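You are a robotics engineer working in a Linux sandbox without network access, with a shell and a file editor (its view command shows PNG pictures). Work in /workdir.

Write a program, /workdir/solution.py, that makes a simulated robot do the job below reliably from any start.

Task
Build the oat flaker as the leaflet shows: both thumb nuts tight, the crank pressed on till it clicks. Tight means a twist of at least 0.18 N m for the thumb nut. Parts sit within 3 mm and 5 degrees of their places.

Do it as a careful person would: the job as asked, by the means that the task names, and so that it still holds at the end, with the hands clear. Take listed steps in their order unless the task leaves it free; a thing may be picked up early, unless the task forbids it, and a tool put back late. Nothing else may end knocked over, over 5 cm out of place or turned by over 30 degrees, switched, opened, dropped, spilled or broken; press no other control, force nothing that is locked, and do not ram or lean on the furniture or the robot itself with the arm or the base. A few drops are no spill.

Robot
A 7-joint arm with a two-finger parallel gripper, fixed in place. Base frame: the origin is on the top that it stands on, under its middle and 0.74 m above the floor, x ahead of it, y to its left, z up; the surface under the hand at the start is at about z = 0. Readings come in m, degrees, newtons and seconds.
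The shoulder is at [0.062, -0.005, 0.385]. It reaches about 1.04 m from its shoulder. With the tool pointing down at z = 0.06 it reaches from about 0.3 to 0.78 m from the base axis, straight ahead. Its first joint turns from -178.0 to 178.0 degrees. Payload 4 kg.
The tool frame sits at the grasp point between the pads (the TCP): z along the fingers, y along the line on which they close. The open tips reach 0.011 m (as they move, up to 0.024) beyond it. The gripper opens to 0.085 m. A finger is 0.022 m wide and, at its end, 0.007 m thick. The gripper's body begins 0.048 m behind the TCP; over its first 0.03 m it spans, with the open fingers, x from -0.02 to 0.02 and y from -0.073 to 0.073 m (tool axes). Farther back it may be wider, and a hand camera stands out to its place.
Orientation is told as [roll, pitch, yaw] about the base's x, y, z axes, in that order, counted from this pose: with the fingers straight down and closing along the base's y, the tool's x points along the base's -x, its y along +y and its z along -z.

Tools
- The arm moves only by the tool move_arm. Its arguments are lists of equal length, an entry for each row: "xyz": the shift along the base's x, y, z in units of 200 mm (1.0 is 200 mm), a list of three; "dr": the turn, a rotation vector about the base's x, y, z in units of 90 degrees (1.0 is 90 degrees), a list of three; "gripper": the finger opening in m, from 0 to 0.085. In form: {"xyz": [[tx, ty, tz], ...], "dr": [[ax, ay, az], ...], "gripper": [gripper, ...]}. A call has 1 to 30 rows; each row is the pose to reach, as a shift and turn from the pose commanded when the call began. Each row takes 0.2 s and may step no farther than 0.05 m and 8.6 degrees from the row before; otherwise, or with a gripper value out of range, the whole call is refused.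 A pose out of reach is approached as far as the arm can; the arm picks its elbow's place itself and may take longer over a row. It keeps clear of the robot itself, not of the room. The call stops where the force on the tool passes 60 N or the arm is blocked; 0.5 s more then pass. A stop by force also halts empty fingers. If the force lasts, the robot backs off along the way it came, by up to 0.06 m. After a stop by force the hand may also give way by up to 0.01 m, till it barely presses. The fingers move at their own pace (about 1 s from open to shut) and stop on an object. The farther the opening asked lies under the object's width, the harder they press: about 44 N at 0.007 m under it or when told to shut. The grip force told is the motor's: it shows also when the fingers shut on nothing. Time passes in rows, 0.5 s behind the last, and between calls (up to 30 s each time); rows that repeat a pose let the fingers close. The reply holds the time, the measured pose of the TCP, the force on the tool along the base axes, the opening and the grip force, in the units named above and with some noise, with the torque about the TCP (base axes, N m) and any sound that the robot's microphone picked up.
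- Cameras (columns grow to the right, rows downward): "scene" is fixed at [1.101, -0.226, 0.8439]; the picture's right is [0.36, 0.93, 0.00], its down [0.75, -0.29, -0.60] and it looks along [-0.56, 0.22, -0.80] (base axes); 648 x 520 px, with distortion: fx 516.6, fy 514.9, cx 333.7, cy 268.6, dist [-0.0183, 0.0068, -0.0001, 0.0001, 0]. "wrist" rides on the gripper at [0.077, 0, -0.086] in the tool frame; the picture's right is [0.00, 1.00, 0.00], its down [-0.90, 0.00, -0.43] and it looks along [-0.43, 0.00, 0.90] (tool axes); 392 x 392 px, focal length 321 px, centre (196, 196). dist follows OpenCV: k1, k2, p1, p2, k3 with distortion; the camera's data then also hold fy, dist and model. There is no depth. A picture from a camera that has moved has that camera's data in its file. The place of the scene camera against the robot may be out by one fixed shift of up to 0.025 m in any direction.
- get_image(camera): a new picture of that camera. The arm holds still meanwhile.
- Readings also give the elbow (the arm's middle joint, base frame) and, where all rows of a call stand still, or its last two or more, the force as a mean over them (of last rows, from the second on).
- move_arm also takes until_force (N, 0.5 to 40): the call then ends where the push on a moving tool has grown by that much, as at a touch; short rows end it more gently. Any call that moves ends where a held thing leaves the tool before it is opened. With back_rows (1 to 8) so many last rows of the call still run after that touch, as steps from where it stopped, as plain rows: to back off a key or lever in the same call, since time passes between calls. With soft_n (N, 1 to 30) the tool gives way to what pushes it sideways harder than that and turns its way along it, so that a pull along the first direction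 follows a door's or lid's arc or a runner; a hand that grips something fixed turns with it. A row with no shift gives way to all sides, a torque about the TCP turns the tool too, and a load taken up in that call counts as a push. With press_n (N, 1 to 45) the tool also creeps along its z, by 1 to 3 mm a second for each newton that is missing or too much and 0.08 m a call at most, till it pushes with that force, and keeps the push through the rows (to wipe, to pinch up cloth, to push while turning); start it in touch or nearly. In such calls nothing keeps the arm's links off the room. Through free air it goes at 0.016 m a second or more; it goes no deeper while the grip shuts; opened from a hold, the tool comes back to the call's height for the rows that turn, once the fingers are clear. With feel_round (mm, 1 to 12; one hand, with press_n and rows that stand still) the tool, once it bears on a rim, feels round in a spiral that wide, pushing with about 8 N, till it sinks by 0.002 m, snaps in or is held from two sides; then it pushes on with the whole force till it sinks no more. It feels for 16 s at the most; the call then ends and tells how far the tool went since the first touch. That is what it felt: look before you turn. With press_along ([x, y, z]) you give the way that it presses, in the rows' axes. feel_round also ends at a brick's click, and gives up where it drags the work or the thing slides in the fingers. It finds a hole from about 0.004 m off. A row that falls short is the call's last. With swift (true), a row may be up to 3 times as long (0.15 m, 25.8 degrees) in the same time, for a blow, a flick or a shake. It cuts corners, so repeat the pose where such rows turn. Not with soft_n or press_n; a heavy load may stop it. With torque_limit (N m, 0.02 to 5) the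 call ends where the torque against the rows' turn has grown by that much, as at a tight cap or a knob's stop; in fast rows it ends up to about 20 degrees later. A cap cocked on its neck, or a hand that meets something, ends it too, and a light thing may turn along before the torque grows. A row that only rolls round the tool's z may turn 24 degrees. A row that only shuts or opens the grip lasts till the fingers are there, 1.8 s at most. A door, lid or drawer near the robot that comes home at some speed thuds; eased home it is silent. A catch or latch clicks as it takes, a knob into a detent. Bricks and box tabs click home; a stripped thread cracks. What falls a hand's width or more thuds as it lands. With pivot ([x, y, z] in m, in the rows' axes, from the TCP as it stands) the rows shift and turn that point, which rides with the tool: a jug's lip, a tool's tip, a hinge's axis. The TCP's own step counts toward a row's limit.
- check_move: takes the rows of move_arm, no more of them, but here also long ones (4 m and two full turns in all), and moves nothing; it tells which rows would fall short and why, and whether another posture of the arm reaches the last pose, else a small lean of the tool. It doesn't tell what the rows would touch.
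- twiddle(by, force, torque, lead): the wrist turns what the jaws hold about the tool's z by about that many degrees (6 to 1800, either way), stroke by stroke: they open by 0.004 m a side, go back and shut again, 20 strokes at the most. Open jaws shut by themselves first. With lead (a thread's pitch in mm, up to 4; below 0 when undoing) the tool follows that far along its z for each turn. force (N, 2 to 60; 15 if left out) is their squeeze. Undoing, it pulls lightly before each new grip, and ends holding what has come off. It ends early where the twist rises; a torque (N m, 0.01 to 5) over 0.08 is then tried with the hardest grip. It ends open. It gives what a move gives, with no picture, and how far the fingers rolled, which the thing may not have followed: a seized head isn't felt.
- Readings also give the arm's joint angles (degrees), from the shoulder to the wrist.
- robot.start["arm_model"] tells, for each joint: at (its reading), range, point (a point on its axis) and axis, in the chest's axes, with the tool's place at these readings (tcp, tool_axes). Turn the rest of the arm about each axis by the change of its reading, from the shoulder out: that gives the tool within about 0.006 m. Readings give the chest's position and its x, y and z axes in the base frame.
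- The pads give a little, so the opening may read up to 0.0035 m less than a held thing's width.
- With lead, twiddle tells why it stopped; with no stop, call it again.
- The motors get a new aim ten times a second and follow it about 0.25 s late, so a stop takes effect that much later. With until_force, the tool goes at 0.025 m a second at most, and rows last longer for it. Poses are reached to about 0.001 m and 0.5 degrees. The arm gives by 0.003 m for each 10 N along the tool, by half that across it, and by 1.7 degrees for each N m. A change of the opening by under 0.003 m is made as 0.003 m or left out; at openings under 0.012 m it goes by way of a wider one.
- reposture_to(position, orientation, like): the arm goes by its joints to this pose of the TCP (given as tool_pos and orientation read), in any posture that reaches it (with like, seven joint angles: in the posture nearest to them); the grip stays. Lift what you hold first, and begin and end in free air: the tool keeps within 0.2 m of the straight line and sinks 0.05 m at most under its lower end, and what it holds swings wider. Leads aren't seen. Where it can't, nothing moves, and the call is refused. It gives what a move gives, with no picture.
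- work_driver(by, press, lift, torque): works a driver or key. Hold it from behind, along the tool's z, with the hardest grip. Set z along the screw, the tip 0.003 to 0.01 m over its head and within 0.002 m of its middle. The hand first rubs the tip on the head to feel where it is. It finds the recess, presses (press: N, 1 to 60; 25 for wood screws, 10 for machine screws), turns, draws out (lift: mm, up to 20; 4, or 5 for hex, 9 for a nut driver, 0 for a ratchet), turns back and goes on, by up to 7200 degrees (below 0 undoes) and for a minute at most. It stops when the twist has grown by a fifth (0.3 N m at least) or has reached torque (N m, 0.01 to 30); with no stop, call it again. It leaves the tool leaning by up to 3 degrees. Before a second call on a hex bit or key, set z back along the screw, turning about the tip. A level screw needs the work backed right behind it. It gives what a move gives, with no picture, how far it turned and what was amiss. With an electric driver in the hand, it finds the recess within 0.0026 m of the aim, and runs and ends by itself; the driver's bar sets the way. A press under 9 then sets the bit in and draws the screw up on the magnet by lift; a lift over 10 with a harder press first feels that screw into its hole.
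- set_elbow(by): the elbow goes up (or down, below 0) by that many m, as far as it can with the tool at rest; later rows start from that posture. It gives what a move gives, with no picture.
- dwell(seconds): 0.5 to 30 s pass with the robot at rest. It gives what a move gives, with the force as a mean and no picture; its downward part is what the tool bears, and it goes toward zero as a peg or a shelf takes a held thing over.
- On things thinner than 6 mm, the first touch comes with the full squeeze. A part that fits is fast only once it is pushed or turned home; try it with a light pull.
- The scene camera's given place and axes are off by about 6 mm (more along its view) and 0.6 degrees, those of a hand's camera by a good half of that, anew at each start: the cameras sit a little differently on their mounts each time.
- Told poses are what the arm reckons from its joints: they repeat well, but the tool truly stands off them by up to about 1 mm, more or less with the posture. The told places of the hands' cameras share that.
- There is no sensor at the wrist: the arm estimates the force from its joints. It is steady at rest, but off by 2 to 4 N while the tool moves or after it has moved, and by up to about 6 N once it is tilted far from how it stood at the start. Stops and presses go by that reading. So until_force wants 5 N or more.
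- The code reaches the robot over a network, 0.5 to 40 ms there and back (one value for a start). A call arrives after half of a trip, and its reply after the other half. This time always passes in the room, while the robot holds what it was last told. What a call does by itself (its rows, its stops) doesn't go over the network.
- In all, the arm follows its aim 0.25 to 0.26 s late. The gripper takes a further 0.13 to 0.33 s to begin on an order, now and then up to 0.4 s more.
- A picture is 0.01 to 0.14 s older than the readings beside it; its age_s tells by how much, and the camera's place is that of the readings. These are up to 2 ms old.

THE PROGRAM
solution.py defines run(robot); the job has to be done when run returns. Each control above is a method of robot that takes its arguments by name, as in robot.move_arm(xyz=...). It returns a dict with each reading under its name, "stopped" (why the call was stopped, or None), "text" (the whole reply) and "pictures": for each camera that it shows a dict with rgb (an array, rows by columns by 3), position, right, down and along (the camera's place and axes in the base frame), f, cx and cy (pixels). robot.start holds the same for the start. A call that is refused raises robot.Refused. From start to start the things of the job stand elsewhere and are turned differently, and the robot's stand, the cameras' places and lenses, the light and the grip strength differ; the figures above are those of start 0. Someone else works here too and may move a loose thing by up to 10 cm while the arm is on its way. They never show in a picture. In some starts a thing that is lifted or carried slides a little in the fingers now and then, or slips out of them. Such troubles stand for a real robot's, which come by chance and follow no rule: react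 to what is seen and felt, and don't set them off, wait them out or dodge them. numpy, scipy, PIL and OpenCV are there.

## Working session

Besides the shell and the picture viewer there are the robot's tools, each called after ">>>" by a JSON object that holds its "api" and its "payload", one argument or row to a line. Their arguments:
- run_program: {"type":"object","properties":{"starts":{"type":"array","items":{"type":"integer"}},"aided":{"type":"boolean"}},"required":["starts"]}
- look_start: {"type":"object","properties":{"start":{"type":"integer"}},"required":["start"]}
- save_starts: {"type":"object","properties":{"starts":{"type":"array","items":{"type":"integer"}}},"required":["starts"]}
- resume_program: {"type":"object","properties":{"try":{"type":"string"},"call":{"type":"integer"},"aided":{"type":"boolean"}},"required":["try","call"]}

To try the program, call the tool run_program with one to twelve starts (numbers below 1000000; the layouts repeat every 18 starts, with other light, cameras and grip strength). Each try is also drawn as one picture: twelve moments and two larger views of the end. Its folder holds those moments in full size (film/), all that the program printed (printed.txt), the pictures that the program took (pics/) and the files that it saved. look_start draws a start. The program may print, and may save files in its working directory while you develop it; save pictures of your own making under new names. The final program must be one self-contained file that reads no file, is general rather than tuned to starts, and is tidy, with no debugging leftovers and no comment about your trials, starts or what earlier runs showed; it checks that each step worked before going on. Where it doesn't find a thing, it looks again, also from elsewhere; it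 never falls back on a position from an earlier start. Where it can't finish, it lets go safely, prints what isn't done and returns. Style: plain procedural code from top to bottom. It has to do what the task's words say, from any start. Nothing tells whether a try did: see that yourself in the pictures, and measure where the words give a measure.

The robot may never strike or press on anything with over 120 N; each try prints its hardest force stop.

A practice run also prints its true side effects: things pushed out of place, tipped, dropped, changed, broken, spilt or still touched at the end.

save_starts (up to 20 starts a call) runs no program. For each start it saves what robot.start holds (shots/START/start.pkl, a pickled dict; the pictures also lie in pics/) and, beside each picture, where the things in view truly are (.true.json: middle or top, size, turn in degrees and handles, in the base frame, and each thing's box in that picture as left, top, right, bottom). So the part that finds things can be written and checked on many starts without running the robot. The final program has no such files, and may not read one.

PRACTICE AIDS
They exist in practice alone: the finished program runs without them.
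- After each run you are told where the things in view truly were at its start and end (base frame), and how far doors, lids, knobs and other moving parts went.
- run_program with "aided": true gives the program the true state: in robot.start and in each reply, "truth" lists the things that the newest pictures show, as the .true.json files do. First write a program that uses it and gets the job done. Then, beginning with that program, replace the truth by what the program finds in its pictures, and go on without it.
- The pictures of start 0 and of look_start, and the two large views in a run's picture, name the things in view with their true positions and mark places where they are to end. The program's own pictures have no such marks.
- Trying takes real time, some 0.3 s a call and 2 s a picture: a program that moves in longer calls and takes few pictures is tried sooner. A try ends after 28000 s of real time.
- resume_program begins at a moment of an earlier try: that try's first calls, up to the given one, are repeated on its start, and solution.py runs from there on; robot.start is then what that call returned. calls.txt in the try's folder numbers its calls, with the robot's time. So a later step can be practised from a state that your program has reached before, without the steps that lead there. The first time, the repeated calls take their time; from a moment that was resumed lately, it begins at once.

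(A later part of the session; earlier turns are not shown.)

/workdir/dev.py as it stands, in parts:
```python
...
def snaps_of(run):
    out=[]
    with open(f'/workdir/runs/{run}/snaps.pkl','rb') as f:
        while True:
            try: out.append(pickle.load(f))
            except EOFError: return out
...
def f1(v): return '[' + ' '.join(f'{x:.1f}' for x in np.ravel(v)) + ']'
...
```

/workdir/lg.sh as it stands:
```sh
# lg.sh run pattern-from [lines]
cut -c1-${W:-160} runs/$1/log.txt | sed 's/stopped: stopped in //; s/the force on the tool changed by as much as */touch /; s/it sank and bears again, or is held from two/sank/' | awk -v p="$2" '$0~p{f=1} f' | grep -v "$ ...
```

```bash
cd /workdir && sed -n 255,268p runs/026_start45/calls.txt | cut -c1-400; ls runs/026_start45 | grep "d02[56]"; ls runs/026_start45/film; cat src/30_arm.py
```

```text
255 460.0 s reposture_to
256 460.0 s get_image
257 460.8 s move_arm
258 461.5 s move_arm
259 465.4 s move_arm
260 466.7 s move_arm
261 468.4 s move_arm
262 468.4 s get_image
263 474.5 s reposture_to
264 475.8 s move_arm
265 475.8 s get_image
266 477.8 s move_arm
267 477.8 s get_image
268 480.4 s move_arm
d0262_7_grip.jpg
00_0s.png
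01_31s.png
02_88s.png
03_110s.png
04_141s.png
05_178s.png
06_221s.png
07_284s.png
08_358s.png
09_419s.png
10_522s.png
11_628s.png


# ---------------------------------------------------------------- the arm

STATE = {}
TOOL_DOWN = np.diag([-1.0, 1.0, -1.0])
JOINT_MARGIN = np.radians([8, 6, 8, 3, 8, 6, 14])


def forward(q):
    """Tool poses, joint points and joint axes for rows of joint angles."""
    arm = STATE["arm"]
    R, t = np.tile(np.eye(3), (len(q), 1, 1)), np.zeros((len(q), 3))
    points, axes = [], []
    for j in range(7):
        points.append(R @ arm["point"][j] + t)
        axes.append(R @ arm["axis"][j])
        R = R @ Rotation.from_rotvec((q[:, j] - arm["at"][j])[:, None] * arm["axis"][j]).as_matrix()
        t = points[-1] - R @ arm["point"][j]
    T = np.tile(np.eye(4), (len(q), 1, 1))
    T[:, :3, :3], T[:, :3, 3] = R @ arm["tool"][:3, :3], R @ arm["tool"][:3, 3] + t
    return T, np.stack(points, 1), np.stack(axes, 1)


def rough_postures(tools):
    """Joint angles, with the elbow up, that come close to the tool poses."""
    home, points, _ = (a[0] for a in forward(np.zeros((1, 7))))
    upper, fore = points[3, 2] - points[1, 2], points[5, 2] - points[3, 2]
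    wrist = tools[:, :3, 3] - (home[2, 3] - points[5, 2]) * tools[:, :3, 2] - points[1] * (1, 0, 1)
    out = np.hypot(wrist[:, 0], wrist[:, 1])
    bend = np.arccos(np.clip(((wrist ** 2).sum(1) - upper ** 2 - fore ** 2) / (2 * upper * fore), -0.99, 0.995))
    q = np.zeros((len(tools), 7))
    q[:, 0], q[:, 3] = np.arctan2(wrist[:, 1], wrist[:, 0]), bend
    q[:, 1] = np.arctan2(out, wrist[:, 2]) - np.arctan2(fore * np.sin(bend), upper + fore * np.cos(bend))
    forearm = Rotation.from_euler("ZY", np.c_[q[:, 0], q[:, 1] + bend]).as_matrix()
    M = forearm.transpose(0, 2, 1) @ tools[:, :3, :3] @ home[:3, :3].T
    ahead, aside = M[:, 0, 2], M[:, 1, 2]
    side = np.where(ahead < -0.25 * np.abs(aside), -1, 1)
    q[:, 4] = -np.where(np.abs(aside) < 0.2, np.arctan(ahead * aside / (ahead ** 2 + 0.05)),
                        np.arctan2(side * aside, side * ahead))
    q[:, 5] = np.arctan2(ahead * np.cos(q[:, 4]) - aside * np.sin(q[:, 4]), M[:, 2, 2])
    rest = Rotation.from_euler("ZY", np.c_[-q[:, 4], q[:, 5]]).as_matrix().transpose(0, 2, 1) @ M
    q[:, 6] = -np.arctan2(rest[:, 1, 0], rest[:, 0, 0])
    return q


def within_range(q):
    """Which postures keep well off the joints' limits, with the elbow up and bent."""
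    low, high = STATE["arm"]["range"].T
    return ((q > low + JOINT_MARGIN) & (q < high - JOINT_MARGIN)).all(1) & (np.abs(q[:, 2]) < 0.7) & (q[:, 3] > 0.28)


def postures(tools, like=None):
    """Joint angles for tool poses, near to given ones if any, and whether each lies well within the arm's range."""
    tools = np.reshape(tools, (-1, 4, 4))
    q = rough_postures(tools) if like is None else np.tile(like, (len(tools), 1))
    for _ in range(5 if like is None else 8):
        T, points, axes = forward(q)
        error = np.c_[tools[:, :3, 3] - T[:, :3, 3],
                      0.3 * Rotation.from_matrix(tools[:, :3, :3] @ T[:, :3, :3].transpose(0, 2, 1)).as_rotvec()]
        J = np.concatenate([np.cross(axes, T[:, None, :3, 3] - points), 0.3 * axes], 2)
        step = (J @ np.linalg.solve(J.transpose(0, 2, 1) @ J + 1e-5 * np.eye(6), error[..., None]))[..., 0]
        q += step / np.maximum(1, np.abs(step).max(1, keepdims=True) / 0.3)
    return q, (np.linalg.norm(error, axis=1) < 1.5 * MM) & within_range(q)


def connect(robot):
    start, arm = robot.start, robot.start["arm_model"]
    chest = pose(start["chest position"], np.array(start["chest axes"]).T)
    STATE.clear()
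    STATE["arm"] = {"at": np.radians(arm["at"]), "range": np.radians(arm["range"]),
                    "point": apply(chest, arm["point"]), "axis": unit(np.array(arm["axis"]) @ chest[:3, :3].T),
                    "tool": chest @ pose(arm["tcp"], Rotation.from_matrix(np.array(arm["tool_axes"]).T).as_matrix())}
    STATE.update(robot=robot, opening=0.085, held=None, seated={}, lost={}, failed=[], clicked=False, shoves=0, stops=0)
    note(start)
    MODELS["frame"] = BARE_FRAME
    WORLD.clear()
    put("table", "table", pose())
    put("stand", "stand", pose())


def tool():
    reply = STATE["reply"]
    return pose(reply["tool_pos"], Rotation.from_euler("xyz", reply["orientation"], degrees=True).as_matrix() @ TOOL_DOWN)


def joints():
    return np.radians(STATE["reply"]["joint angles"])


def width():
    return STATE["reply"]["width"]


def force():
    return np.array(STATE["reply"].get("mean force", STATE["reply"]["contact_force"]))


def note(reply, told=None):
    """Keeps a reply, and the pose from which the next rows count; False if the call was stopped."""
    STATE["reply"] = reply
    STATE["clicked"] |= any(word in str(reply.get("heard")) for word in ("snap", "click"))
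    followed = told is not None and not reply.get("stopped")
    if followed:
        off, turned = gap(told, tool())
        followed = off < 1.2 * MM + 0.3 * MM * max(0, np.linalg.norm(force()) - 3) and turned < 1
    STATE["aim"] = told if followed else tool()
    return not reply.get("stopped")


def move(goal, opening=None, step=0.03, rest=0, **options):
    """Moves the tool along a straight line; False if the move was stopped or fell short."""
    if opening is not None:
        STATE["opening"] = float(np.clip(opening, 0, 0.085))
    while True:
        start = STATE["aim"]
        way = difference(goal, start)
        count = max(1, int(np.ceil(max(np.linalg.norm(way[3:]) / step, np.degrees(np.linalg.norm(way[:3])) / 7))))
        shares = np.arange(1, min(count, 30 - rest) + 1) / count
        rows = np.r_[shares, [shares[-1]] * rest][:, None] * way
        reply = STATE["robot"].move_arm(xyz=(rows[:, 3:] / 0.2).tolist(), dr=(np.degrees(rows[:, :3]) / 90).tolist(),
                                        gripper=[STATE["opening"]] * len(rows), **options)
        end = nudged(start, rows[-1])
        if not note(reply, None if "press_n" in options else end) or gap(end, tool())[0] > 0.015:
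            return False
        if shares[-1] == 1:
            return True


def fingers(opening):
    return move(STATE["aim"], opening)


def settle(goal):
    """Moves through free air, and corrects once if the reading stays off the goal."""
    if not move(goal):
        return False
    off, turned = gap(goal, tool())
    if off < 0.6 * MM and turned < 0.35:
        return True
    STATE["aim"] = tool()
    return move(goal)


def carried(tools, opening, detail="coarse"):
    """Points on the hand, and on what it holds, at each of the tool poses."""
    points = hand_shape(opening)[detail]
    if STATE["held"]:
        points = np.vstack([points, apply(STATE["held"]["grip"], MODELS[STATE["held"]["kind"]]["skin"])])
    tools = np.reshape(tools, (-1, 4, 4))
    return points @ tools[:, :3, :3].transpose(0, 2, 1) + tools[:, None, :3, 3]


def links_clear(q):
    """Whether the forearm and the wrist keep off the things on the table."""
    points = forward(np.atleast_2d(q))[1]
    bones = np.linspace(points[:, 3], points[:, 5], 7)
    return clearance(bones, ("stand",), 0.07) > 0.06 and clearance(points[:, 5], (), 0.07) > 0.06


def line(a, b, step=0.012):
    way = difference(b, a)
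    count = int(np.ceil(max(np.linalg.norm(way[3:]), 0.15 * np.linalg.norm(way[:3])) / step)) + 1
    return np.array([nudged(a, s * way) for s in np.linspace(0, 1, max(count, 2))])


def line_reachable(tools, q):
    """Whether the arm can follow the tool poses from a posture at the first of them."""
    q, ok = postures(tools, q)
    return ok.all() and links_clear(q)


def knots_between(q, q_goal, pieces):
    """Postures that lead from one to another in so many pieces, bent so that the tool keeps to its straight line."""
    knots = np.linspace(q, q_goal, pieces + 1)
    wanted = np.linspace(*forward(knots[[0, -1]])[0][:, :3, 3], pieces + 1)
    for _ in range(5 * (pieces > 1)):
        T, points, axes = forward(knots)
        J = np.cross(axes, T[:, None, :3, 3] - points)[:, [0, 1, 3]]
        step = J @ np.linalg.solve(J.transpose(0, 2, 1) @ J + 2e-3 * np.eye(3), (wanted - T[:, :3, 3])[..., None])
        knots[:, [0, 1, 3]] += step[..., 0]
    return knots


def leg(start, q, goal, q_goal, opening):
    """A free way between two poses and their postures, straight or by the joints, as steps. None if there is none."""
    margin = min(0.014, min(clearance(carried(T, opening), limit=0.016) for T in (start, goal)) - 1.5 * MM)
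    if np.abs(q_goal - q).max() < 0.7 and np.abs(q_goal - postures(goal, q)[0]).max() < 0.25:
        tools = line(start, goal)
        if line_reachable(tools, q) and clearance(carried(tools, opening), limit=0.015) > margin:
            return [{"goal": goal, "q": q_goal, "straight": True}]
    for pieces in (1, 2, 3, 5):
        knots = knots_between(q, q_goal, pieces)
        path = np.concatenate([np.linspace(a, b, int(np.abs(b - a).max() / 0.04) + 3) for a, b in zip(knots, knots[1:])])
        tools = forward(path)[0]
        swing = np.linalg.norm(tools[:, None, :3, 3] - np.linspace(start, goal, 40)[:, :3, 3], axis=2).min(1).max()
        if swing > (0.045 if STATE["held"] else 0.09) or np.abs(np.diff(knots, axis=0)).max() > 2.4:
            continue
        if (within_range(knots[1:-1]).all() and links_clear(path)
                and clearance(carried(tools, opening), limit=0.02) > max(margin, 0.012)):
            goals = [*forward(knots)[0][1:-1], goal]
            return [{"goal": T, "q": knot, "straight": False} for T, knot in zip(goals, knots[1:])]
        break
    return None


def route(goal, opening):
    """Steps that lead to the goal, over the things between if need be. None if there is no way."""
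    q_goal, ok = postures(goal)
    ends = (tool(), joints()), (goal, q_goal[0])
    detours = [(rise, back) for rise in (0, 0.03, 0.06, 0.1, 0.15, 0.2, 0.27) for back in (0, 0.06)]

    @functools.cache
    def beside(end, rise, back):
        """A pose off the start (0) or the goal (1), its posture, and the steps from or to that end."""
        T, q = ends[end]
        if not rise + back:
            return T, q, []
        off = shifted(T, rise * Z - back * T[:3, 2])
        for like in (q, None):
            (q_off,), (fits,) = postures(off, like)
            steps = fits and leg(*((off, q_off, T, q) if end else (T, q, off, q_off)), opening)
            if steps:
                return off, q_off, steps
        return None

    pairs = sorted(itertools.product(detours, repeat=2),
                   key=lambda pair: np.sum(pair) + 0.04 * np.count_nonzero(np.sum(pair, 1)) + 0.1 * np.sum(pair, 0)[1])
    for arch, (first, last) in itertools.product((0, 0.12, 0.25), pairs) if ok[0] else ():
        if not (beside(0, *first) and beside(1, *last)):
            continue
        (here, q, steps), (there, q_there, closing) = beside(0, *first), beside(1, *last)
        if arch:
            halfway = knots_between(q, q_there, 2)[1]
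            top = shifted(forward(halfway[None])[0][0], arch * Z)
            (q_top,), (fits,) = postures(top, halfway)
            upward = fits and leg(here, q, top, q_top, opening)
            if not upward:
                continue
            here, q, steps = top, q_top, steps + upward
        across = leg(here, q, there, q_there, opening)
        if across:
            return steps + across + closing
    return None


def swing_to(goal, q, halvings=3):
    """Goes to a pose by the joints; in shorter pieces of the same way if the arm won't take it in one."""
    robot = STATE["robot"]
    angles = Rotation.from_matrix(goal[:3, :3] @ TOOL_DOWN).as_euler("xyz", degrees=True)
    try:
        return note(robot.reposture_to(position=goal[:3, 3].tolist(), orientation=angles.tolist(), like=np.degrees(q).tolist()))
    except robot.Refused:
        if not halvings:
            return move(goal)
    halfway = (joints() + q) / 2
    return swing_to(forward(halfway[None])[0][0], halfway, halvings - 1) and swing_to(goal, q, halvings - 1)


def travel(goal, opening=None):
    """Takes the hand through free air to a pose; False if there is no way or it was stopped."""
    if opening is not None and abs(opening - STATE["opening"]) > MM:
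        if clearance(carried(tool(), opening)) < 4 * MM:
            move(tool() @ pose(-0.04 * Z))
        fingers(opening)
    for _ in range(3):
        steps = route(goal, width())
        if steps is None:
            return False
        for step in steps:
            went = move(step["goal"]) if step["straight"] else swing_to(step["goal"], step["q"])
            if STATE["reply"].get("stopped"):
                STATE["stops"] += 1
                return False
            if not went or step is not steps[-1] and np.abs(joints() - step["q"]).max() > 0.3:
                break
        if gap(goal, tool())[0] < 4 * MM and gap(goal, tool())[1] < 2:
            return True
    return False
```

```bash
cd /workdir && for r in runs/02[456]_*; do grep -B3 "left the tool" $r/log.txt | grep "left the tool\|take " | cut -c1-150 | sed "s/the held thing left the tool; the commanded pose is now the me/LEFT/; s|^|$(basename $r) |"; done; python - <<'E'
exec(open('dev.py').read())
for s in snaps_of('026_start45'):
    if 255<=s['n']<=268: print(s['n'],f1(1e3*s['tool'][:3,3]),f1(10*s['tool'][:3,2]),f1(10*s['tool'][:3,0]))
E
```

```text
024_start13 252s #121   take bearing 2 True w 0.016 F 33.7
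024_start13 252s #122    reposture_to stopped: LEFT F [0.2, 1.4, 0.9] w 0.0 {}
024_start13 745s #389    reposture_to stopped: LEFT F [1.4, 2.6, -1.7] w 0.0 {'heard': 'thud'}
024_start5 684s #307   take keeper 2 True w 0.012 F 35.8
024_start5 685s #309    reposture_to stopped: LEFT F [-1.7, 0.6, -0.7] w 0.0 {'heard': 'thud', 'stops s
025_start10 249s #113   take bearing 1 True w 0.016 F 33.7
025_start10 249s #114    reposture_to stopped: LEFT F [1.0, -0.1, -0.6] w 0.0 {}
025_start10 499s #264    move_arm stopped: stopped in row 3: the held thing left the tool; the commanded  F [1.0, -1.1, -0.4] w 0.0 {'the tool went since the firs
025_start13 1382s #542   take crank True w 0.0201 F 33.9
025_start13 1382s #543    reposture_to stopped: LEFT F [-1.9, 1.7, 0.7] w 0.0 {}
025_start2 541s #271   take keeper 2 True w 0.016 F 28.1
025_start2 542s #273    reposture_to stopped: LEFT F [1.1, 1.9, -0.7] w 0.0 {'heard': 'thud'}
025_start2 1563s #613   take crank True w 0.0199 F 28.8
025_start2 1563s #614    move_arm stopped: stopped in row 4: the held thing left the tool; the commanded  F [0.5, 0.7, -1.3] w 0.0 {}
025_start5 94s #36   take scoop True w 0.0029 F 30.9
025_start5 99s #38    reposture_to stopped: LEFT F [0.1, 3.4, -1.8] w 0.0 {}
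025_start7 538s #270   take keeper 2 True w 0.016 F 39.7
025_start7 538s #271    reposture_to stopped: LEFT F [1.3, 0.0, 0.6] w 0.0 {}
025_start7 1319s #501    move_arm stopped: stopped in row 5: the held thing left the tool; the commanded  F [1.2, 1.6, -1.6] w 0.0 {}
025_start7 1395s #544   take crank True w 0.0201 F 39.6
025_start7 1406s #547    reposture_to stopped: LEFT F [1.0, 2.1, -1.2] w 0.0 {'heard': 'thud'}
025_start8 431s #225   take keeper 2 True w 0.016 F 44.0
025_start8 431s #226    reposture_to stopped: LEFT F [-0.2, 0.8, 0.5] w 0.0 {}
025_start8 899s #376    move_arm stopped: stopped in row 6: the held thing left the tool; the commanded  F [-0.1, 0.6, 0.0] w 0.0 {}
026_start38 251s #127   take bearing 1 True w 0.016 F 27.6
026_start38 251s #128    move_arm stopped: stopped in row 4: the held thing left the tool; the commanded  F [0.1, -0.1, -0.7] w 0.0 {}
026_start38 544s #302   take keeper 2 True w 0.016 F 27.7
026_start38 544s #303    reposture_to stopped: LEFT F [0.2, -3.6, 1.2] w 0.0 {}
026_start40 299s #166   take bearing 2 True w 0.0161 F 35.7
026_start40 299s #167    reposture_to stopped: LEFT F [0.8, -2.0, -0.3] w 0.0 {}
026_start40 676s #361   take bridge True w 0.048 F 35.0
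026_start40 678s #363    reposture_to stopped: LEFT F [-0.6, 0.0, 0.4] w 0.0249 {}
026_start41 1632s #677   take crank True w 0.02 F 26.7
026_start41 1632s #678    move_arm stopped: stopped in row 6: the held thing left the tool; the commanded  F [0.9, -0.2, -0.2] w 0.0 {}
026_start45 468s #262   take keeper 1 True w 0.0161 F 36.5
026_start45 468s #263    reposture_to stopped: LEFT F [1.5, 2.6, 0.9] w 0.0 {'heard': 'thud, thud'}
026_start48 178s #84    move_arm stopped: stopped in row 5: the held thing left the tool; the commanded  F [-2.3, 0.0, -1.0] w 0.0 {}
026_start53 252s #127    move_arm stopped: stopped in row 5: the held thing left the tool; the commanded  F [-1.4, 0.7, -2.3] w 0.0 {}
026_start53 620s #357   take nut 1 True w 0.0257 F 40.8
026_start53 620s #358    move_arm stopped: stopped in row 4: the held thing left the tool; the commanded  F [-0.3, 0.6, -1.2] w 0.0 {}
026_start53 921s #436   take nut 2 True w 0.0257 F 41.0
026_start53 927s #439    reposture_to stopped: LEFT F [-1.6, 0.9, -0.2] w 0.0 {'heard': 'thud'}
256 [342.0 120.5 95.7] [-0.1 0.0 -10.0] [-1.5 9.9 0.0]
262 [342.8 120.1 88.6] [0.0 0.0 -10.0] [-1.5 9.9 0.0]
265 [461.9 -9.6 230.4] [0.0 0.0 -10.0] [9.4 -3.3 0.0]
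267 [459.8 -85.5 210.9] [0.0 4.7 -8.8] [5.0 -7.6 -4.1]
```

View /workdir/runs/026_start45/film.png

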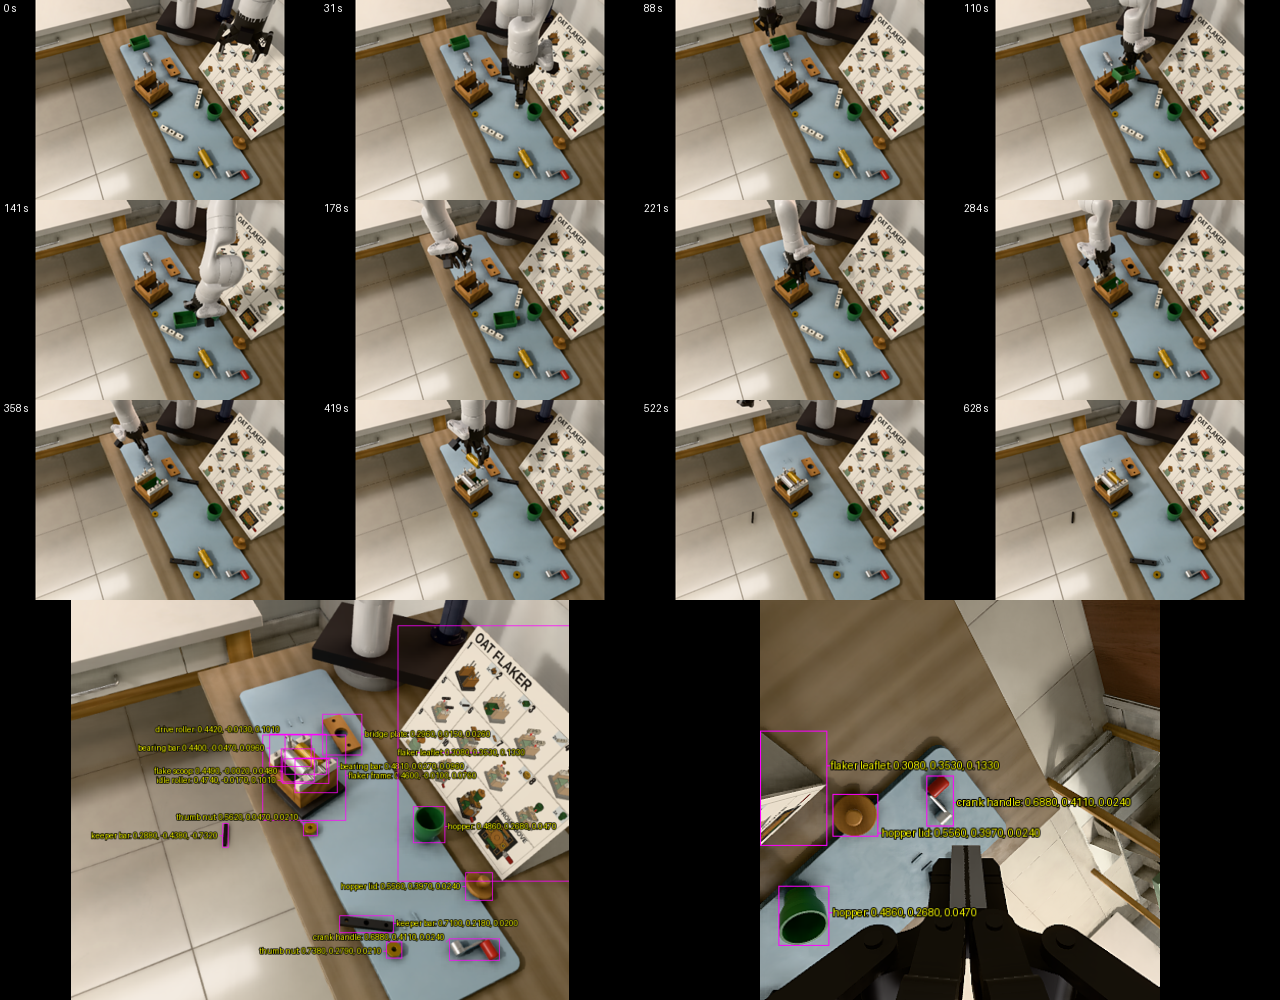

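```bash
cd /workdir && W=170 V="get_image\|let_go" bash lg.sh 026_start38 "stock" 22; echo ......; W=170 V="get_image\|let_go\|feel left [01]\|recognise" bash lg.sh 026_start38 "INSTALL idle" 110
```

```text
40s #24 stock None mount turn[0.0 -0.2 -0.1] shift[0.9 4.1 -2.0] missing []
40s #24 INSTALL scoop
76s #28    feel left 0.5 F [0.7 1.1 -3.3]
80s #29    feel left 11.8 F [4.2 10.4 -3.3]
81s #30    feel left 2.0 F [5.4 12.3 -3.2]
97s #41    frame True turn[-1.3 -2.4 -0.3] shift[-0.4 -1.1 -0.4] ERR[-0.4 -1.4 0.0] tilt 3/3
97s #41   measure_frame True
120s #56   board turn[0.0 0.0 -0.4] shift[-11.3 -31.5 -0.0]
127s #60    recognise scoop q=0.99 ('[796.5 -421.3 32.0]', 'up [-0.0 -0.0 10.0]')
127s #60   locate scoop True turn[-1.7 -0.4 0.1] shift[0.1 0.4 -1.0] ERR[-0.5 0.7 -0.0] tilt 0/0
127s #60   plan scoop cost 10.5 x2 w58 G[0.0 28.8 34.5] dir[0.0 -5.0 -8.7] tilts 30,30 open 72 3s
146s #67    feel left 0.5 F [-2.6 -0.1 -2.6]
149s #70    grip q=0.84 turn[0.1 0.0 -0.1] shift[0.1 0.0 -0.0] ERR[0.4 -1.0 -1.1] tilt 1/0
149s #70   take scoop True w 0.058 F 26.8
157s #74    grip q=0.79 turn[0.1 -0.0 -0.0] shift[0.0 0.0 0.0] ERR[0.3 -1.4 -0.4] tilt 0/0
161s #77    feel left 1.4 F [-3.3 0.8 -0.5]
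164s #79   set_down True
169s #83    recognise scoop q=0.92 ('[533.4 -183.2 32.7]', 'up [-0.0 -0.0 10.0]')
169s #83   locate scoop True turn[-0.1 0.2 0.0] shift[0.2 0.4 -0.3] ERR[-0.6 0.8 0.7] tilt 0/0
169s #83   plan scoop cost 4.9 x1 w2 G[0.0 -41.6 54.2] dir[0.0 0.0 -10.0] tilts 0,3 open 16 0s
189s #92    feel left 0.5 F [-0.2 -0.5 -0.9]
192s #95    grip q=0.82 turn[-0.0 -0.1 -0.0] shift[0.1 0.1 -0.0] ERR[-1.2 -0.4 -0.3] tilt 1/1
......
373s #200 INSTALL idle roller
380s #205   locate idle roller True turn[-0.0 1.2 179.5] shift[-0.4 0.4 -0.5] ERR[0.6 0.9 0.2] tilt 90/90
380s #205   plan idle roller cost 4.8 x1 w30 G[4.4 0.0 16.3] dir[-2.6 0.0 -9.7] tilts 15,20 open 44 1s
394s #214    grip q=0.81 turn[-0.0 0.0 0.1] shift[0.5 0.1 -0.0] ERR[-0.7 -2.0 -0.7] tilt 90/90
394s #214   take idle roller True w 0.0296 F 27.7
401s #217    grip q=0.89 turn[-0.0 0.0 0.1] shift[0.7 0.1 -0.0] ERR[1.4 -0.7 -0.6] tilt 87/87
401s #217    frame True turn[0.0 -0.0 0.1] shift[-0.2 0.5 0.0] ERR[1.0 -0.1 0.6] tilt 3/3
406s #221    grip q=0.92 turn[-0.0 -0.0 0.0] shift[0.0 0.1 -0.0] ERR[2.1 -0.6 -0.6] tilt 88/87
406s #221    frame True turn[-0.0 0.0 -0.1] shift[-0.3 -0.4 0.0] ERR[1.2 -0.5 0.8] tilt 3/3
409s #224   bring_to_seat True
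418s #230    frame True turn[0.0 -0.0 0.1] shift[0.5 -0.7 -0.0] ERR[1.3 0.8 -0.5] tilt 3/3
418s #230   check_seat idle roller True turn[0.0 0.0 0.0] shift[-1.6 -0.0 0.0] seen turn[0.0 -0.5 -0.5] shift[-1.6 -0.0 0.9] ERR[0.1 1.9 0.5] tilt 88/87
418s #230 INSTALLED idle roller
418s #230 INSTALL drive roller
425s #234   locate drive roller True turn[0.0 0.0 -0.1] shift[1.8 1.9 0.0] ERR[-0.4 0.4 0.4] tilt 90/90
425s #234   plan drive roller cost 7.6 x1 w64 G[0.0 -3.5 23.5] dir[0.0 0.0 -10.0] tilts 4,3 open 78 3s
451s #244    grip q=0.90 turn[0.0 -0.0 -0.1] shift[0.4 0.1 -0.0] ERR[0.1 -0.2 -0.5] tilt 90/90
451s #244   take drive roller True w 0.0648 F 27.6
459s #247    grip q=0.86 turn[0.1 0.0 -0.1] shift[-0.1 0.0 -0.0] ERR[-0.3 -1.1 0.1] tilt 87/88
459s #247    frame True turn[-0.0 0.0 -0.1] shift[-0.1 0.7 0.0] ERR[-0.5 -1.0 0.3] tilt 3/3
464s #251    grip q=0.89 turn[-0.0 -0.0 0.0] shift[-0.1 0.0 -0.0] ERR[-0.4 -1.6 -0.0] tilt 87/88
464s #251    frame True turn[-0.0 0.0 -0.0] shift[-0.2 -0.1 0.0] ERR[-0.6 -1.1 0.3] tilt 3/3
468s #254   bring_to_seat True
474s #260    frame True turn[-0.0 0.0 -0.1] shift[-0.2 -0.3 0.0] ERR[0.1 -1.4 -0.7] tilt 3/3
474s #260   check_seat drive roller True turn[0.0 0.0 0.0] shift[-0.8 -0.0 0.0] seen turn[0.0 -0.1 -0.1] shift[-0.8 -0.0 -0.1] ERR[-0.0 1.6 -0.2] tilt 88/87
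474s #260 INSTALLED drive roller
474s #260 INSTALL keeper 1
482s #265   locate keeper 1 True turn[-0.0 -0.0 -0.1] shift[0.4 0.9 0.0] ERR[0.6 1.1 0.6] tilt 1/0
482s #265   plan keeper 1 cost 7.0 x1 w16 G[0.0 0.0 32.7] dir[0.0 0.0 -10.0] tilts 1,3 open 30 5s
499s #273    grip q=0.75 turn[0.0 -0.0 0.0] shift[0.2 0.1 -0.0] ERR[-0.4 -0.3 -0.3] tilt 1/0
499s #273   take keeper 1 True w 0.016 F 28.0
505s #276    grip q=0.87 turn[0.0 -0.0 -0.0] shift[0.2 0.1 -0.0] ERR[0.3 -1.2 -0.8] tilt 3/2
505s #276    frame True turn[-0.0 0.0 -0.0] shift[-0.1 0.3 0.0] ERR[-0.5 -1.4 0.3] tilt 3/3
508s #280    grip q=0.86 turn[0.0 -0.0 -0.0] shift[-0.0 0.1 -0.0] ERR[-0.3 -1.0 -0.1] tilt 3/2
508s #280    frame True turn[-0.0 0.0 -0.0] shift[0.1 -0.0 -0.0] ERR[-0.6 -1.3 0.3] tilt 3/3
513s #283   bring_to_seat True
520s #289    frame True turn[-0.0 0.0 -0.2] shift[-0.9 -0.2 0.0] ERR[0.4 -1.1 -0.6] tilt 3/3
520s #289   check_seat keeper 1 True turn[0.0 0.0 0.0] shift[0.3 0.3 0.0] seen turn[-0.1 -0.3 -0.0] shift[0.3 0.3 0.4] ERR[0.4 1.2 -0.4] tilt 3/3
520s #289 INSTALLED keeper 1
520s #289 INSTALL keeper 2
525s #293   locate keeper 2 True turn[-0.0 -0.0 -0.0] shift[0.1 0.1 0.0] ERR[0.3 0.5 0.5] tilt 2/0
525s #293   plan keeper 2 cost 6.8 x1 w16 G[0.0 -0.0 -20.7] dir[0.0 0.0 10.0] tilts 2,3 open 30 3s
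544s #302    grip q=0.77 turn[-0.0 -0.0 0.0] shift[-0.6 0.1 -0.0] ERR[1.0 -1.3 -0.6] tilt 179/0
544s #302   take keeper 2 True w 0.016 F 27.7
544s #303    reposture_to stopped: the held thing left the tool; the commanded pose is now the me F [0.2, -3.6, 1.2] w 0.0 {}
547s #303    travel failed
547s #303   bring_to_seat False
547s #303   put_aside None
547s #304    move_arm stopped: None F [-0.1, -0.7, -2.9] w 0.0 {'heard': 'thud, thud'}
551s #307    frame True turn[0.0 -0.0 0.0] shift[0.5 -0.1 -0.0] ERR[-0.6 -0.3 0.7] tilt 3/3
551s #307   locate_frame None
705s #388   locate keeper 2 False  
705s #388 FAILED keeper 2 Stuck('the keeper was not found')
```

View /workdir/runs/026_start38/film.png

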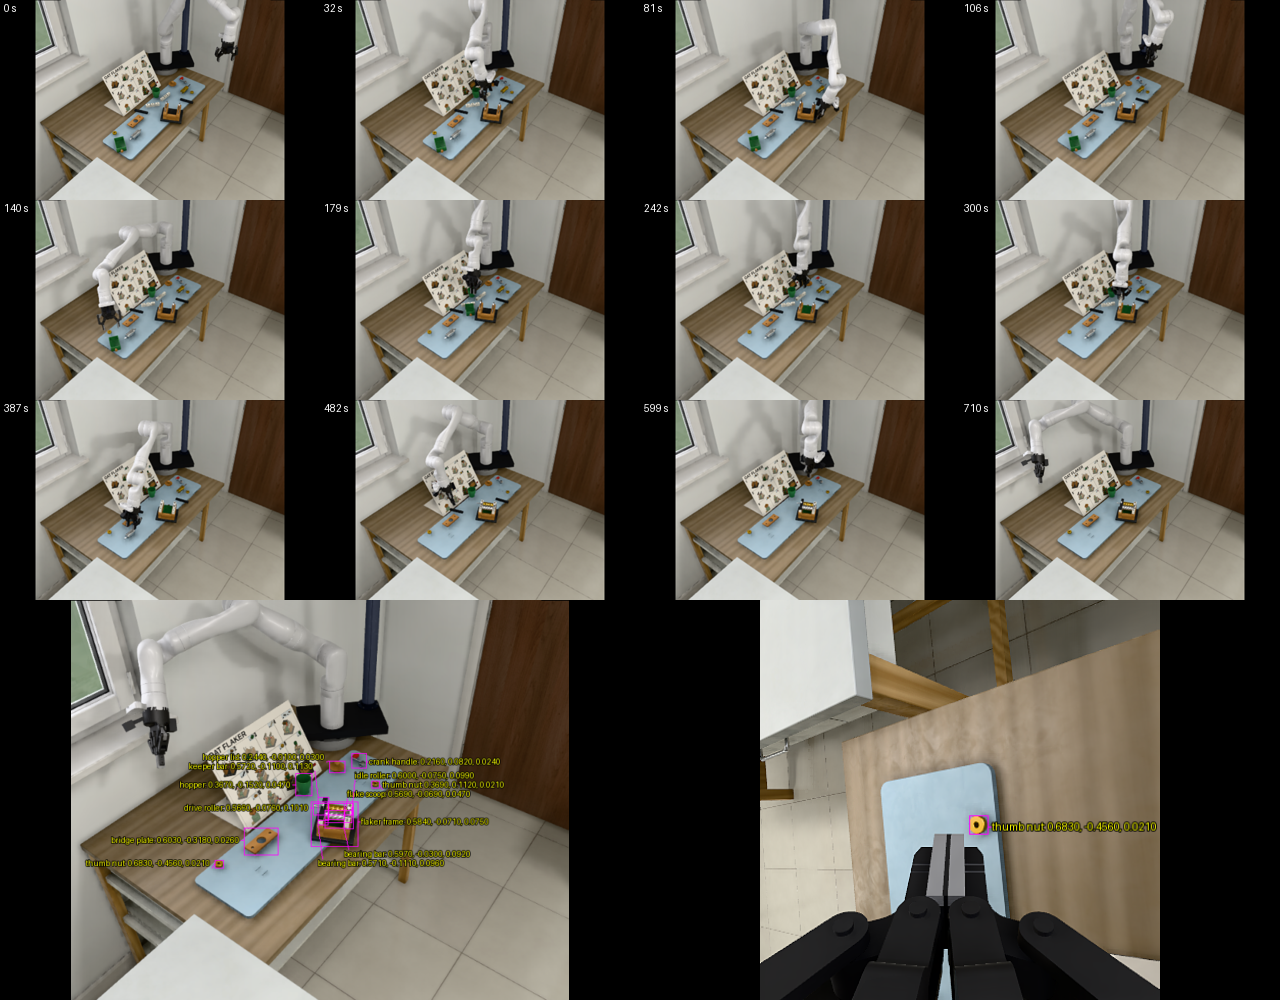

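```bash
cd /workdir && W=150 V="get_image\|let_go\|feel left [01]\|moved\|q=0\.[0-3]" bash lg.sh 026_start40 "INSTALL bridge" 40; echo ......47;  W=150 V="get_image\|let_go\|moved\|q=0\.[0-3]" bash lg.sh 026_start47 "INSTALL lid" 45
```

```text
654s #348 INSTALL bridge
661s #353    recognise bridge q=0.85 ('[345.7 22.7 26.1]', 'up [-0.0 0.0 10.0]')
661s #353   locate bridge True turn[0.0 0.3 -0.1] shift[0.7 -0.2 -0.2] ERR[0.7 -0.3 0.1] tilt 0/0
661s #353   plan bridge cost 4.2 x1 w48 G[0.0 0.0 25.5] dir[0.0 0.0 -10.0] tilts 0,2 open 62 1s
676s #361    grip q=0.93 turn[0.0 -0.1 -0.1] shift[0.1 -0.2 -0.0] ERR[0.1 1.7 -0.4] tilt 0/0
676s #361   take bridge True w 0.048 F 35.0
678s #363    reposture_to stopped: the held thing left the tool; the commanded pose is now the me F [-0.6, 0.0, 0.4] w 0.0249 {}
681s #363    travel failed
681s #363   bring_to_seat False
682s #364   put_aside None
686s #368    frame True turn[-0.0 0.0 -0.0] shift[0.2 -0.2 -0.0] ERR[0.5 0.4 0.3] tilt 2/2
686s #368   locate_frame None
692s #372    frame True turn[-0.0 0.0 -0.0] shift[-0.1 -0.1 0.0] ERR[0.4 -0.7 0.1] tilt 2/2
701s #378    frame True turn[-0.2 0.2 0.0] shift[-1.0 -0.2 0.1] ERR[-0.8 -1.0 0.7] tilt 1/2
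701s #378   check_seat bridge False turn[0.5 0.7 -0.4] shift[-2.1 -0.6 -0.6]  ERR[51.1 12.6 -0.7] tilt 1/4
825s #449   locate bridge False  
825s #449 FAILED bridge Stuck('the bridge was not found')
......47
1317s #527 INSTALL lid
1323s #531    recognise lid q=0.85 ('[272.4 32.2 23.6]', 'up [2.3 3.0 9.2]')
1323s #531   locate lid True turn[-5.4 6.4 2.0] shift[-3.1 -2.7 -3.9] ERR[0.4 1.2 -0.4] tilt 22/26
1323s #531   plan lid cost 5.0 x1 w22 G[0.0 -5.3 42.2] dir[0.0 5.0 -8.7] tilts 12,30 open 36 0s
1335s #537    feel left 0.8 F [1.0 -2.0 0.0]
1338s #540    grip q=0.48 turn[-0.0 0.0 0.0] shift[-0.7 0.1 -0.0] ERR[0.9 -0.7 -0.1] tilt 23/26
1338s #540   take lid True w 0.0215 F 35.7
1346s #544    grip q=0.43 turn[-0.0 0.0 0.0] shift[-0.8 0.1 -0.0] ERR[-0.6 -0.6 -0.6] tilt 0/3
1346s #544    frame True turn[-0.0 -0.0 0.1] shift[-0.4 0.6 -0.0] ERR[0.8 0.6 -1.2] tilt 0/0
1350s #547    feel left 0.9 F [0.4 0.4 -0.8]
1350s #548    grip q=0.46 turn[-0.0 -8.2 0.0] shift[-3.1 0.1 -0.8] ERR[-0.8 -0.2 -1.8] tilt 8/3
1350s #548    frame True turn[-0.0 -0.0 -0.0] shift[0.1 0.3 -0.0] ERR[0.9 0.8 -1.3] tilt 0/0
1352s #551    move_arm row 5: touch F [-0.6, 0.2, 0.4] w 0.0215 {}
1354s #551    feel left 4.7 F [-0.6 0.2 0.4]
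1354s #552    move_arm stopped: None F [-2.0, 0.0, 6.5] w 0.0215 {'the tool went since the first touch': [0.0013, 0.0, -0.0015]}
1372s #553    feel left 3.0 F [-0.4 0.3 1.8]
1372s #554    grip q=0.53 turn[0.0 0.0 -0.0] shift[-0.4 0.0 -0.0] ERR[-0.7 0.0 -0.5] tilt 1/10
1373s #555    feel left 0.4 F [-1.6 1.7 1.3]
1373s #556    move_arm row 2: touch F [-0.9, 1.5, -0.7] w 0.0215 {}
1374s #556    feel left 3.5 F [-0.9 1.5 -0.7]
1374s #557    move_arm stopped: None F [-3.2, -0.1, 7.2] w 0.0215 {'the tool went since the first touch': [0.0018, 0.0004, -0.0011]}
1392s #558    feel left 3.4 F [-1.6 0.4 3.4]
1392s #559    grip q=0.53 turn[0.0 0.0 -0.0] shift[-1.0 0.0 -0.0] ERR[-1.5 0.4 0.7] tilt 0/10
1394s #560    feel left 1.3 F [-1.1 0.7 4.4]
1394s #561    feel left 3.2 F [-2.0 0.6 7.5]
1394s #561   bring_to_seat True
1402s #567    frame True turn[0.0 -0.0 -0.1] shift[0.0 -0.4 0.0] ERR[-0.7 1.2 -0.4] tilt 0/0
1402s #567   check_seat lid False turn[9.9 4.5 0.0] shift[-0.7 5.4 3.0]  ERR[0.7 0.1 1.1] tilt 11/11
1468s #610    recognise lid q=0.41 ('[137.1 57.3 15.9]', 'up [-7.2 -0.1 -6.9]')
1468s #610    recognise lid q=0.46 ('[138.9 46.0 17.1]', 'up [-7.0 0.6 -7.1]')
1525s #644   locate lid False  
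1525s #644 FAILED lid Stuck('the lid was not found')
1529s #645    feel left 0.8 F [-1.8 -0.5 0.9]
```

```bash
cd /workdir && W=150 V="get_image\|let_go\|feel left [01]\|moved\|q=0\.[0-3]" bash lg.sh 026_start48 "INSTALL bearing 1" 30; echo ......50;  W=150 V="get_image\|let_go\|moved\|q=0\.[0-3]" bash lg.sh 026_start50 "INSTALL nut 2" 70
```

```text
152s #72 INSTALL bearing 1
158s #76    recognise bearing 1 q=0.84 ('[175.6 28.2 8.5]', 'up [10.0 0.0 0.0]')
158s #76    way round margin 0.27 views 2 turned 0 up [10.0 0.0 -0.0]
158s #76   locate bearing 1 True turn[13.6 -9.5 0.0] shift[1.5 2.5 2.5] ERR[0.6 0.2 0.3] tilt 90/90
158s #76   plan bearing 1 cost 18.2 x2 w21 G[-20.4 11.8 10.5] dir[8.7 -5.0 0.0] tilts 30,60 open 29 5s
178s #84    move_arm row 5: the held thing left the tool; the commanded  F [-2.3, 0.0, -1.0] w 0.0 {}
182s #86   take bearing 1 False w 0.0288 F 0.1
192s #90    recognise bearing 1 q=0.85 ('[178.3 31.6 8.4]', 'up [10.0 0.0 -0.0]')
192s #90    way round margin 0.29 views 2 turned 0 up [10.0 0.0 -0.0]
192s #90   locate bearing 1 True turn[0.1 -0.1 -0.3] shift[1.2 3.9 -0.2] ERR[1.3 -0.4 0.2] tilt 90/90
192s #90   plan bearing 1 None 1s
192s #90   drag False
202s #94    recognise bearing 1 q=0.82 ('[178.3 31.7 8.3]', 'up [10.0 0.0 -0.0]')
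202s #94    way round margin 0.28 views 2 turned 0 up [10.0 0.0 -0.0]
202s #94   locate bearing 1 True turn[0.0 0.1 -0.1] shift[0.0 0.1 0.0] ERR[1.3 -0.4 0.2] tilt 90/90
202s #94   plan bearing 1 None 1s
202s #94   drag False
213s #98    recognise bearing 1 q=0.84 ('[178.6 31.8 8.3]', 'up [10.0 0.0 -0.0]')
213s #98    way round margin 0.29 views 2 turned 0 up [10.0 -0.0 -0.0]
213s #98   locate bearing 1 True turn[-0.1 -0.1 0.0] shift[0.3 0.1 -0.0] ERR[1.6 -0.3 0.2] tilt 90/90
213s #98   plan bearing 1 None 1s
213s #98   drag False
224s #102    recognise bearing 1 q=0.84 ('[178.5 31.8 8.3]', 'up [10.0 0.0 -0.0]')
224s #102    way round margin 0.29 views 2 turned 0 up [10.0 0.0 -0.0]
224s #102   locate bearing 1 True turn[0.1 0.2 -0.1] shift[-0.1 0.1 -0.0] ERR[1.5 -0.2 0.1] tilt 90/90
224s #102   plan bearing 1 None 1s
224s #102   drag False
234s #106    recognise bearing 1 q=0.82 ('[178.5 31.6 8.3]', 'up [10.0 0.0 -0.0]')
234s #106    way round margin 0.27 views 2 turned 0 up [10.0 0.0 -0.0]
234s #106   locate bearing 1 True turn[-0.1 -0.1 0.1] shift[-0.0 -0.2 0.1] ERR[1.5 -0.4 0.2] tilt 90/90
......50
886s #391 INSTALL nut 2
893s #395    recognise nut 2 q=0.96 ('[336.0 -250.8 21.0]', 'up [0.0 -0.0 10.0]')
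893s #395    way round margin 0.58 views 2 turned 0 up [0.0 -0.0 10.0]
893s #395   locate nut 2 True turn[-1.1 -0.6 30.6] shift[0.0 -0.1 -1.8] ERR[-0.0 -0.8 0.0] tilt 0/0
893s #395   plan nut 2 cost 3.6 x1 w25 G[0.0 0.0 28.3] dir[0.0 0.0 -10.0] tilts 0,0 open 39 0s
902s #400    feel left 0.7 F [-0.2 -1.5 -0.7]
905s #403    grip q=0.91 turn[-0.0 -0.0 -0.0] shift[-1.2 0.0 -0.0] ERR[0.9 1.0 0.4] tilt 0/0
905s #403   take nut 2 True w 0.0261 F 33.8
908s #406    grip q=0.84 turn[-0.0 -0.0 0.0] shift[-0.1 -0.1 -0.0] ERR[0.6 0.8 -0.4] tilt 0/0
908s #406    frame True turn[0.0 -0.0 0.1] shift[0.7 -1.2 -0.0] ERR[0.9 0.9 -0.5] tilt 0/0
912s #409    feel left 0.5 F [-1.3 -0.2 -0.6]
912s #410    grip q=0.83 turn[-0.0 -0.0 0.0] shift[-0.1 -0.0 -0.0] ERR[0.3 1.3 0.4] tilt 0/0
912s #410    frame True turn[0.0 -0.0 0.1] shift[0.3 -0.0 0.0] ERR[1.1 0.8 -0.5] tilt 0/0
913s #413    move_arm row 3: touch F [-1.4, -0.5, -0.5] w 0.0261 {}
915s #413    feel left 3.4 F [-1.4 -0.5 -0.5]
915s #414    move_arm row 3: sank F [-1.6, -1.1, -1.2] w 0.0257 {'the tool went since the 
926s #415    grip q=0.87 turn[-0.0 -0.0 0.0] shift[-0.5 -0.0 -0.0] ERR[-0.4 1.3 0.3] tilt 0/0
926s #416    feel left 0.5 F [-1.7 -1.0 -1.3]
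926s #416   bring_to_seat True
926s #417    twiddle {'by': 120, 'force': 15, 'torque': 0.24, 'lead': 1.25} None {'fingers rolled': 120.0, 'strokes': 2} w 0.0386 tq [0.13, -0.02, 0.0
934s #418    frame True turn[0.0 -0.0 -0.3] shift[-0.7 0.9 0.0] ERR[0.2 -0.2 -0.5] tilt 0/0
936s #421    twiddle {'by': 360, 'force': 15, 'torque': 0.24, 'lead': 1.25} None {'fingers rolled': 360.0, 'strokes': 4} w 0.0382 tq [0.39, -0.24, -0.
969s #422    frame True turn[-0.0 -0.0 -0.0] shift[-0.1 -0.1 -0.0] ERR[0.4 -0.2 -0.5] tilt 0/0
970s #424    twiddle {'by': 600, 'force': 15, 'torque': 0.24, 'lead': 1.25} None {'fingers rolled': 600.0, 'strokes': 5} w 0.0382 tq [0.29, -0.27, 0.0
1018s #425    frame True turn[-0.0 -0.0 -0.1] shift[0.6 0.8 0.0] ERR[-0.1 0.5 -0.5] tilt 0/0
1019s #428    twiddle {'by': 600, 'force': 15, 'torque': 0.24, 'lead': 1.25} None {'fingers rolled': 600.0, 'strokes': 5} w 0.0382 tq [0.03, -0.12, -0
1077s #429    frame True turn[-0.0 -0.0 0.1] shift[-0.7 -1.0 -0.0] ERR[0.7 0.4 -0.5] tilt 0/0
1078s #432    twiddle {'by': 600, 'force': 15, 'torque': 0.24, 'lead': 1.25} the twist at the wrist rose to the torque asked for {'fingers rolled': 48
1122s #433    frame True turn[-0.0 -0.0 0.0] shift[0.4 0.7 0.0] ERR[-0.0 0.1 -0.5] tilt 0/0
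1123s #435    twiddle {'by': 40, 'force': 15, 'torque': 0.34, 'lead': 1.25} None {'fingers rolled': 40.0, 'strokes': 1} w 0.0386 tq [0.21, 0.03, -0.05
1130s #436    frame True turn[-0.0 -0.0 -0.1] shift[0.5 0.3 0.0] ERR[-0.3 0.5 -0.5] tilt 0/0
1131s #438    twiddle {'by': 40, 'force': 15, 'torque': 0.26, 'lead': 1.25} None {'fingers rolled': 40.0, 'strokes': 2} w 0.0394 tq [0.24, -0.16, -0.0
1152s #439    frame True turn[-0.0 -0.0 -0.0] shift[-0.2 -0.1 -0.0] ERR[-0.2 0.3 -0.5] tilt 0/0
1154s #442    twiddle {'by': 40, 'force': 15, 'torque': 0.21, 'lead': 1.25} None {'fingers rolled': 40.0, 'strokes': 1} w 0.0378 tq [0.23, -0.14, -0.0
1160s #443    frame True turn[-0.0 0.0 0.1] shift[0.1 0.2 0.0] ERR[0.2 0.5 -0.5] tilt 0/0
1162s #446    twiddle {'by': 40, 'force': 15, 'torque': 0.19, 'lead': 1.25} None {'fingers rolled': 40.0, 'strokes': 2} w 0.0394 tq [0.17, -0.06, -0.0
1183s #447    frame True turn[-0.0 -0.0 -0.2] shift[-0.0 -0.3 -0.0] ERR[-0.2 0.2 -0.5] tilt 0/0
1186s #449   screw_down False
1195s #454    frame True turn[-0.0 0.0 0.0] shift[-0.5 -0.8 -0.0] ERR[-0.1 0.9 0.1] tilt 0/0
1195s #454   locate_frame None
1201s #458    recognise nut 2 q=0.83 ('[518.5 57.2 134.1]', 'up [-0.3 -0.6 10.0]')
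1201s #458    way round margin 0.43 views 2 turned 1 up [-0.1 -0.6 10.0]
1201s #458   locate nut 2 True turn[-1.6 -3.2 -67.8] shift[0.4 -0.8 0.7] ERR[0.7 -1.6 1.3] tilt 3/0
1208s #461    feel left 0.3 F [0.0 -0.8 -0.3]
1208s #462    twiddle {'by': -200, 'force': 15, 'torque': 0.6, 'lead': -1.25} None {'fingers rolled': -200.0, 'strokes': 2} w 0.0382 tq [0.49, -0.03, 
1220s #463    twiddle {'by': 120, 'force': 15, 'torque': 0.24, 'lead': 1.25} None {'fingers rolled': 120.0, 'strokes': 2} w 0.0382 tq [0.14, -0.21, 0.
1229s #464    frame True turn[-0.0 -0.0 0.2] shift[1.3 0.2 0.0] ERR[0.5 1.1 -0.5] tilt 0/0
1230s #467    twiddle {'by': 360, 'force': 15, 'torque': 0.24, 'lead': 1.25} the grip shut on nothing {'fingers rolled': 0.0, 'strokes': 0} w 0.0 tq [
1234s #469    frame True turn[0.0 0.0 -0.1] shift[-0.3 0.2 0.0] ERR[0.4 0.8 -0.5] tilt 0/0
1237s #472   screw_down False
1237s #472   screw_again False
1241s #476    recognise nut 2 q=0.69 ('[517.5 54.0 134.6]', 'up [-7.8 5.9 2.3]')
1241s #476    way round margin 0.17 views 2 turned 1 up [-7.7 5.9 2.4]
1251s #480    recognise nut 2 q=0.63 ('[518.5 57.8 133.1]', 'up [0.4 -1.0 9.9]')
1251s #480    way round margin 0.40 views 4 turned 4 up [0.2 -0.4 10.0]
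1251s #480   locate nut 2 True turn[-3.4 1.1 -172.0] shift[-0.9 -1.0 -8.5] ERR[0.7 -1.3 0.0] tilt 2/0
1262s #483    feel left 0.5 F [-0.1 -1.7 0.3]
1262s #484    twiddle {'by': -200, 'force': 15, 'torque': 0.6, 'lead': -1.25} None {'fingers rolled': -200.0, 'strokes': 2} w 0.0386 tq [0.2, -0.14, -
1274s #485    twiddle {'by': 120, 'force': 15, 'torque': 0.24, 'lead': 1.25} None {'fingers rolled': 120.0, 'strokes': 2} w 0.0386 tq [0.34, 0.0, 0.01
1282s #486    frame True turn[0.0 0.0 0.1] shift[0.1 0.2 0.0] ERR[0.6 0.7 -0.5] tilt 0/0
1284s #488    twiddle {'by': 360, 'force': 15, 'torque': 0.24, 'lead': 1.25} the grip shut on nothing {'fingers rolled': 0.0, 'strokes': 0} w 0.0 tq [
1287s #490    frame True turn[0.0 0.0 -0.0] shift[0.0 -0.1 -0.0] ERR[0.5 0.8 -0.5] tilt 0/0
1289s #492   screw_down False
1289s #492   screw_again False
1293s #496    recognise nut 2 q=0.66 ('[517.3 57.3 140.0]', 'up [-4.4 3.5 -8.3]')
1293s #496    way round margin 0.13 views 2 turned 1 up [-4.5 3.5 -8.2]
1303s #500    recognise nut 2 q=0.47 ('[519.2 58.0 136.3]', 'up [3.7 3.1 8.8]')
1303s #500    way round margin 0.03 views 4 turned 1 up [3.7 3.0 8.8]
1321s #505    recognise nut 2 q=0.49 ('[519.0 58.3 134.6]', 'up [2.4 -6.5 7.2]')
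1321s #505    way round margin 0.01 views 6 turned 1 up [2.4 -6.5 7.2]
```

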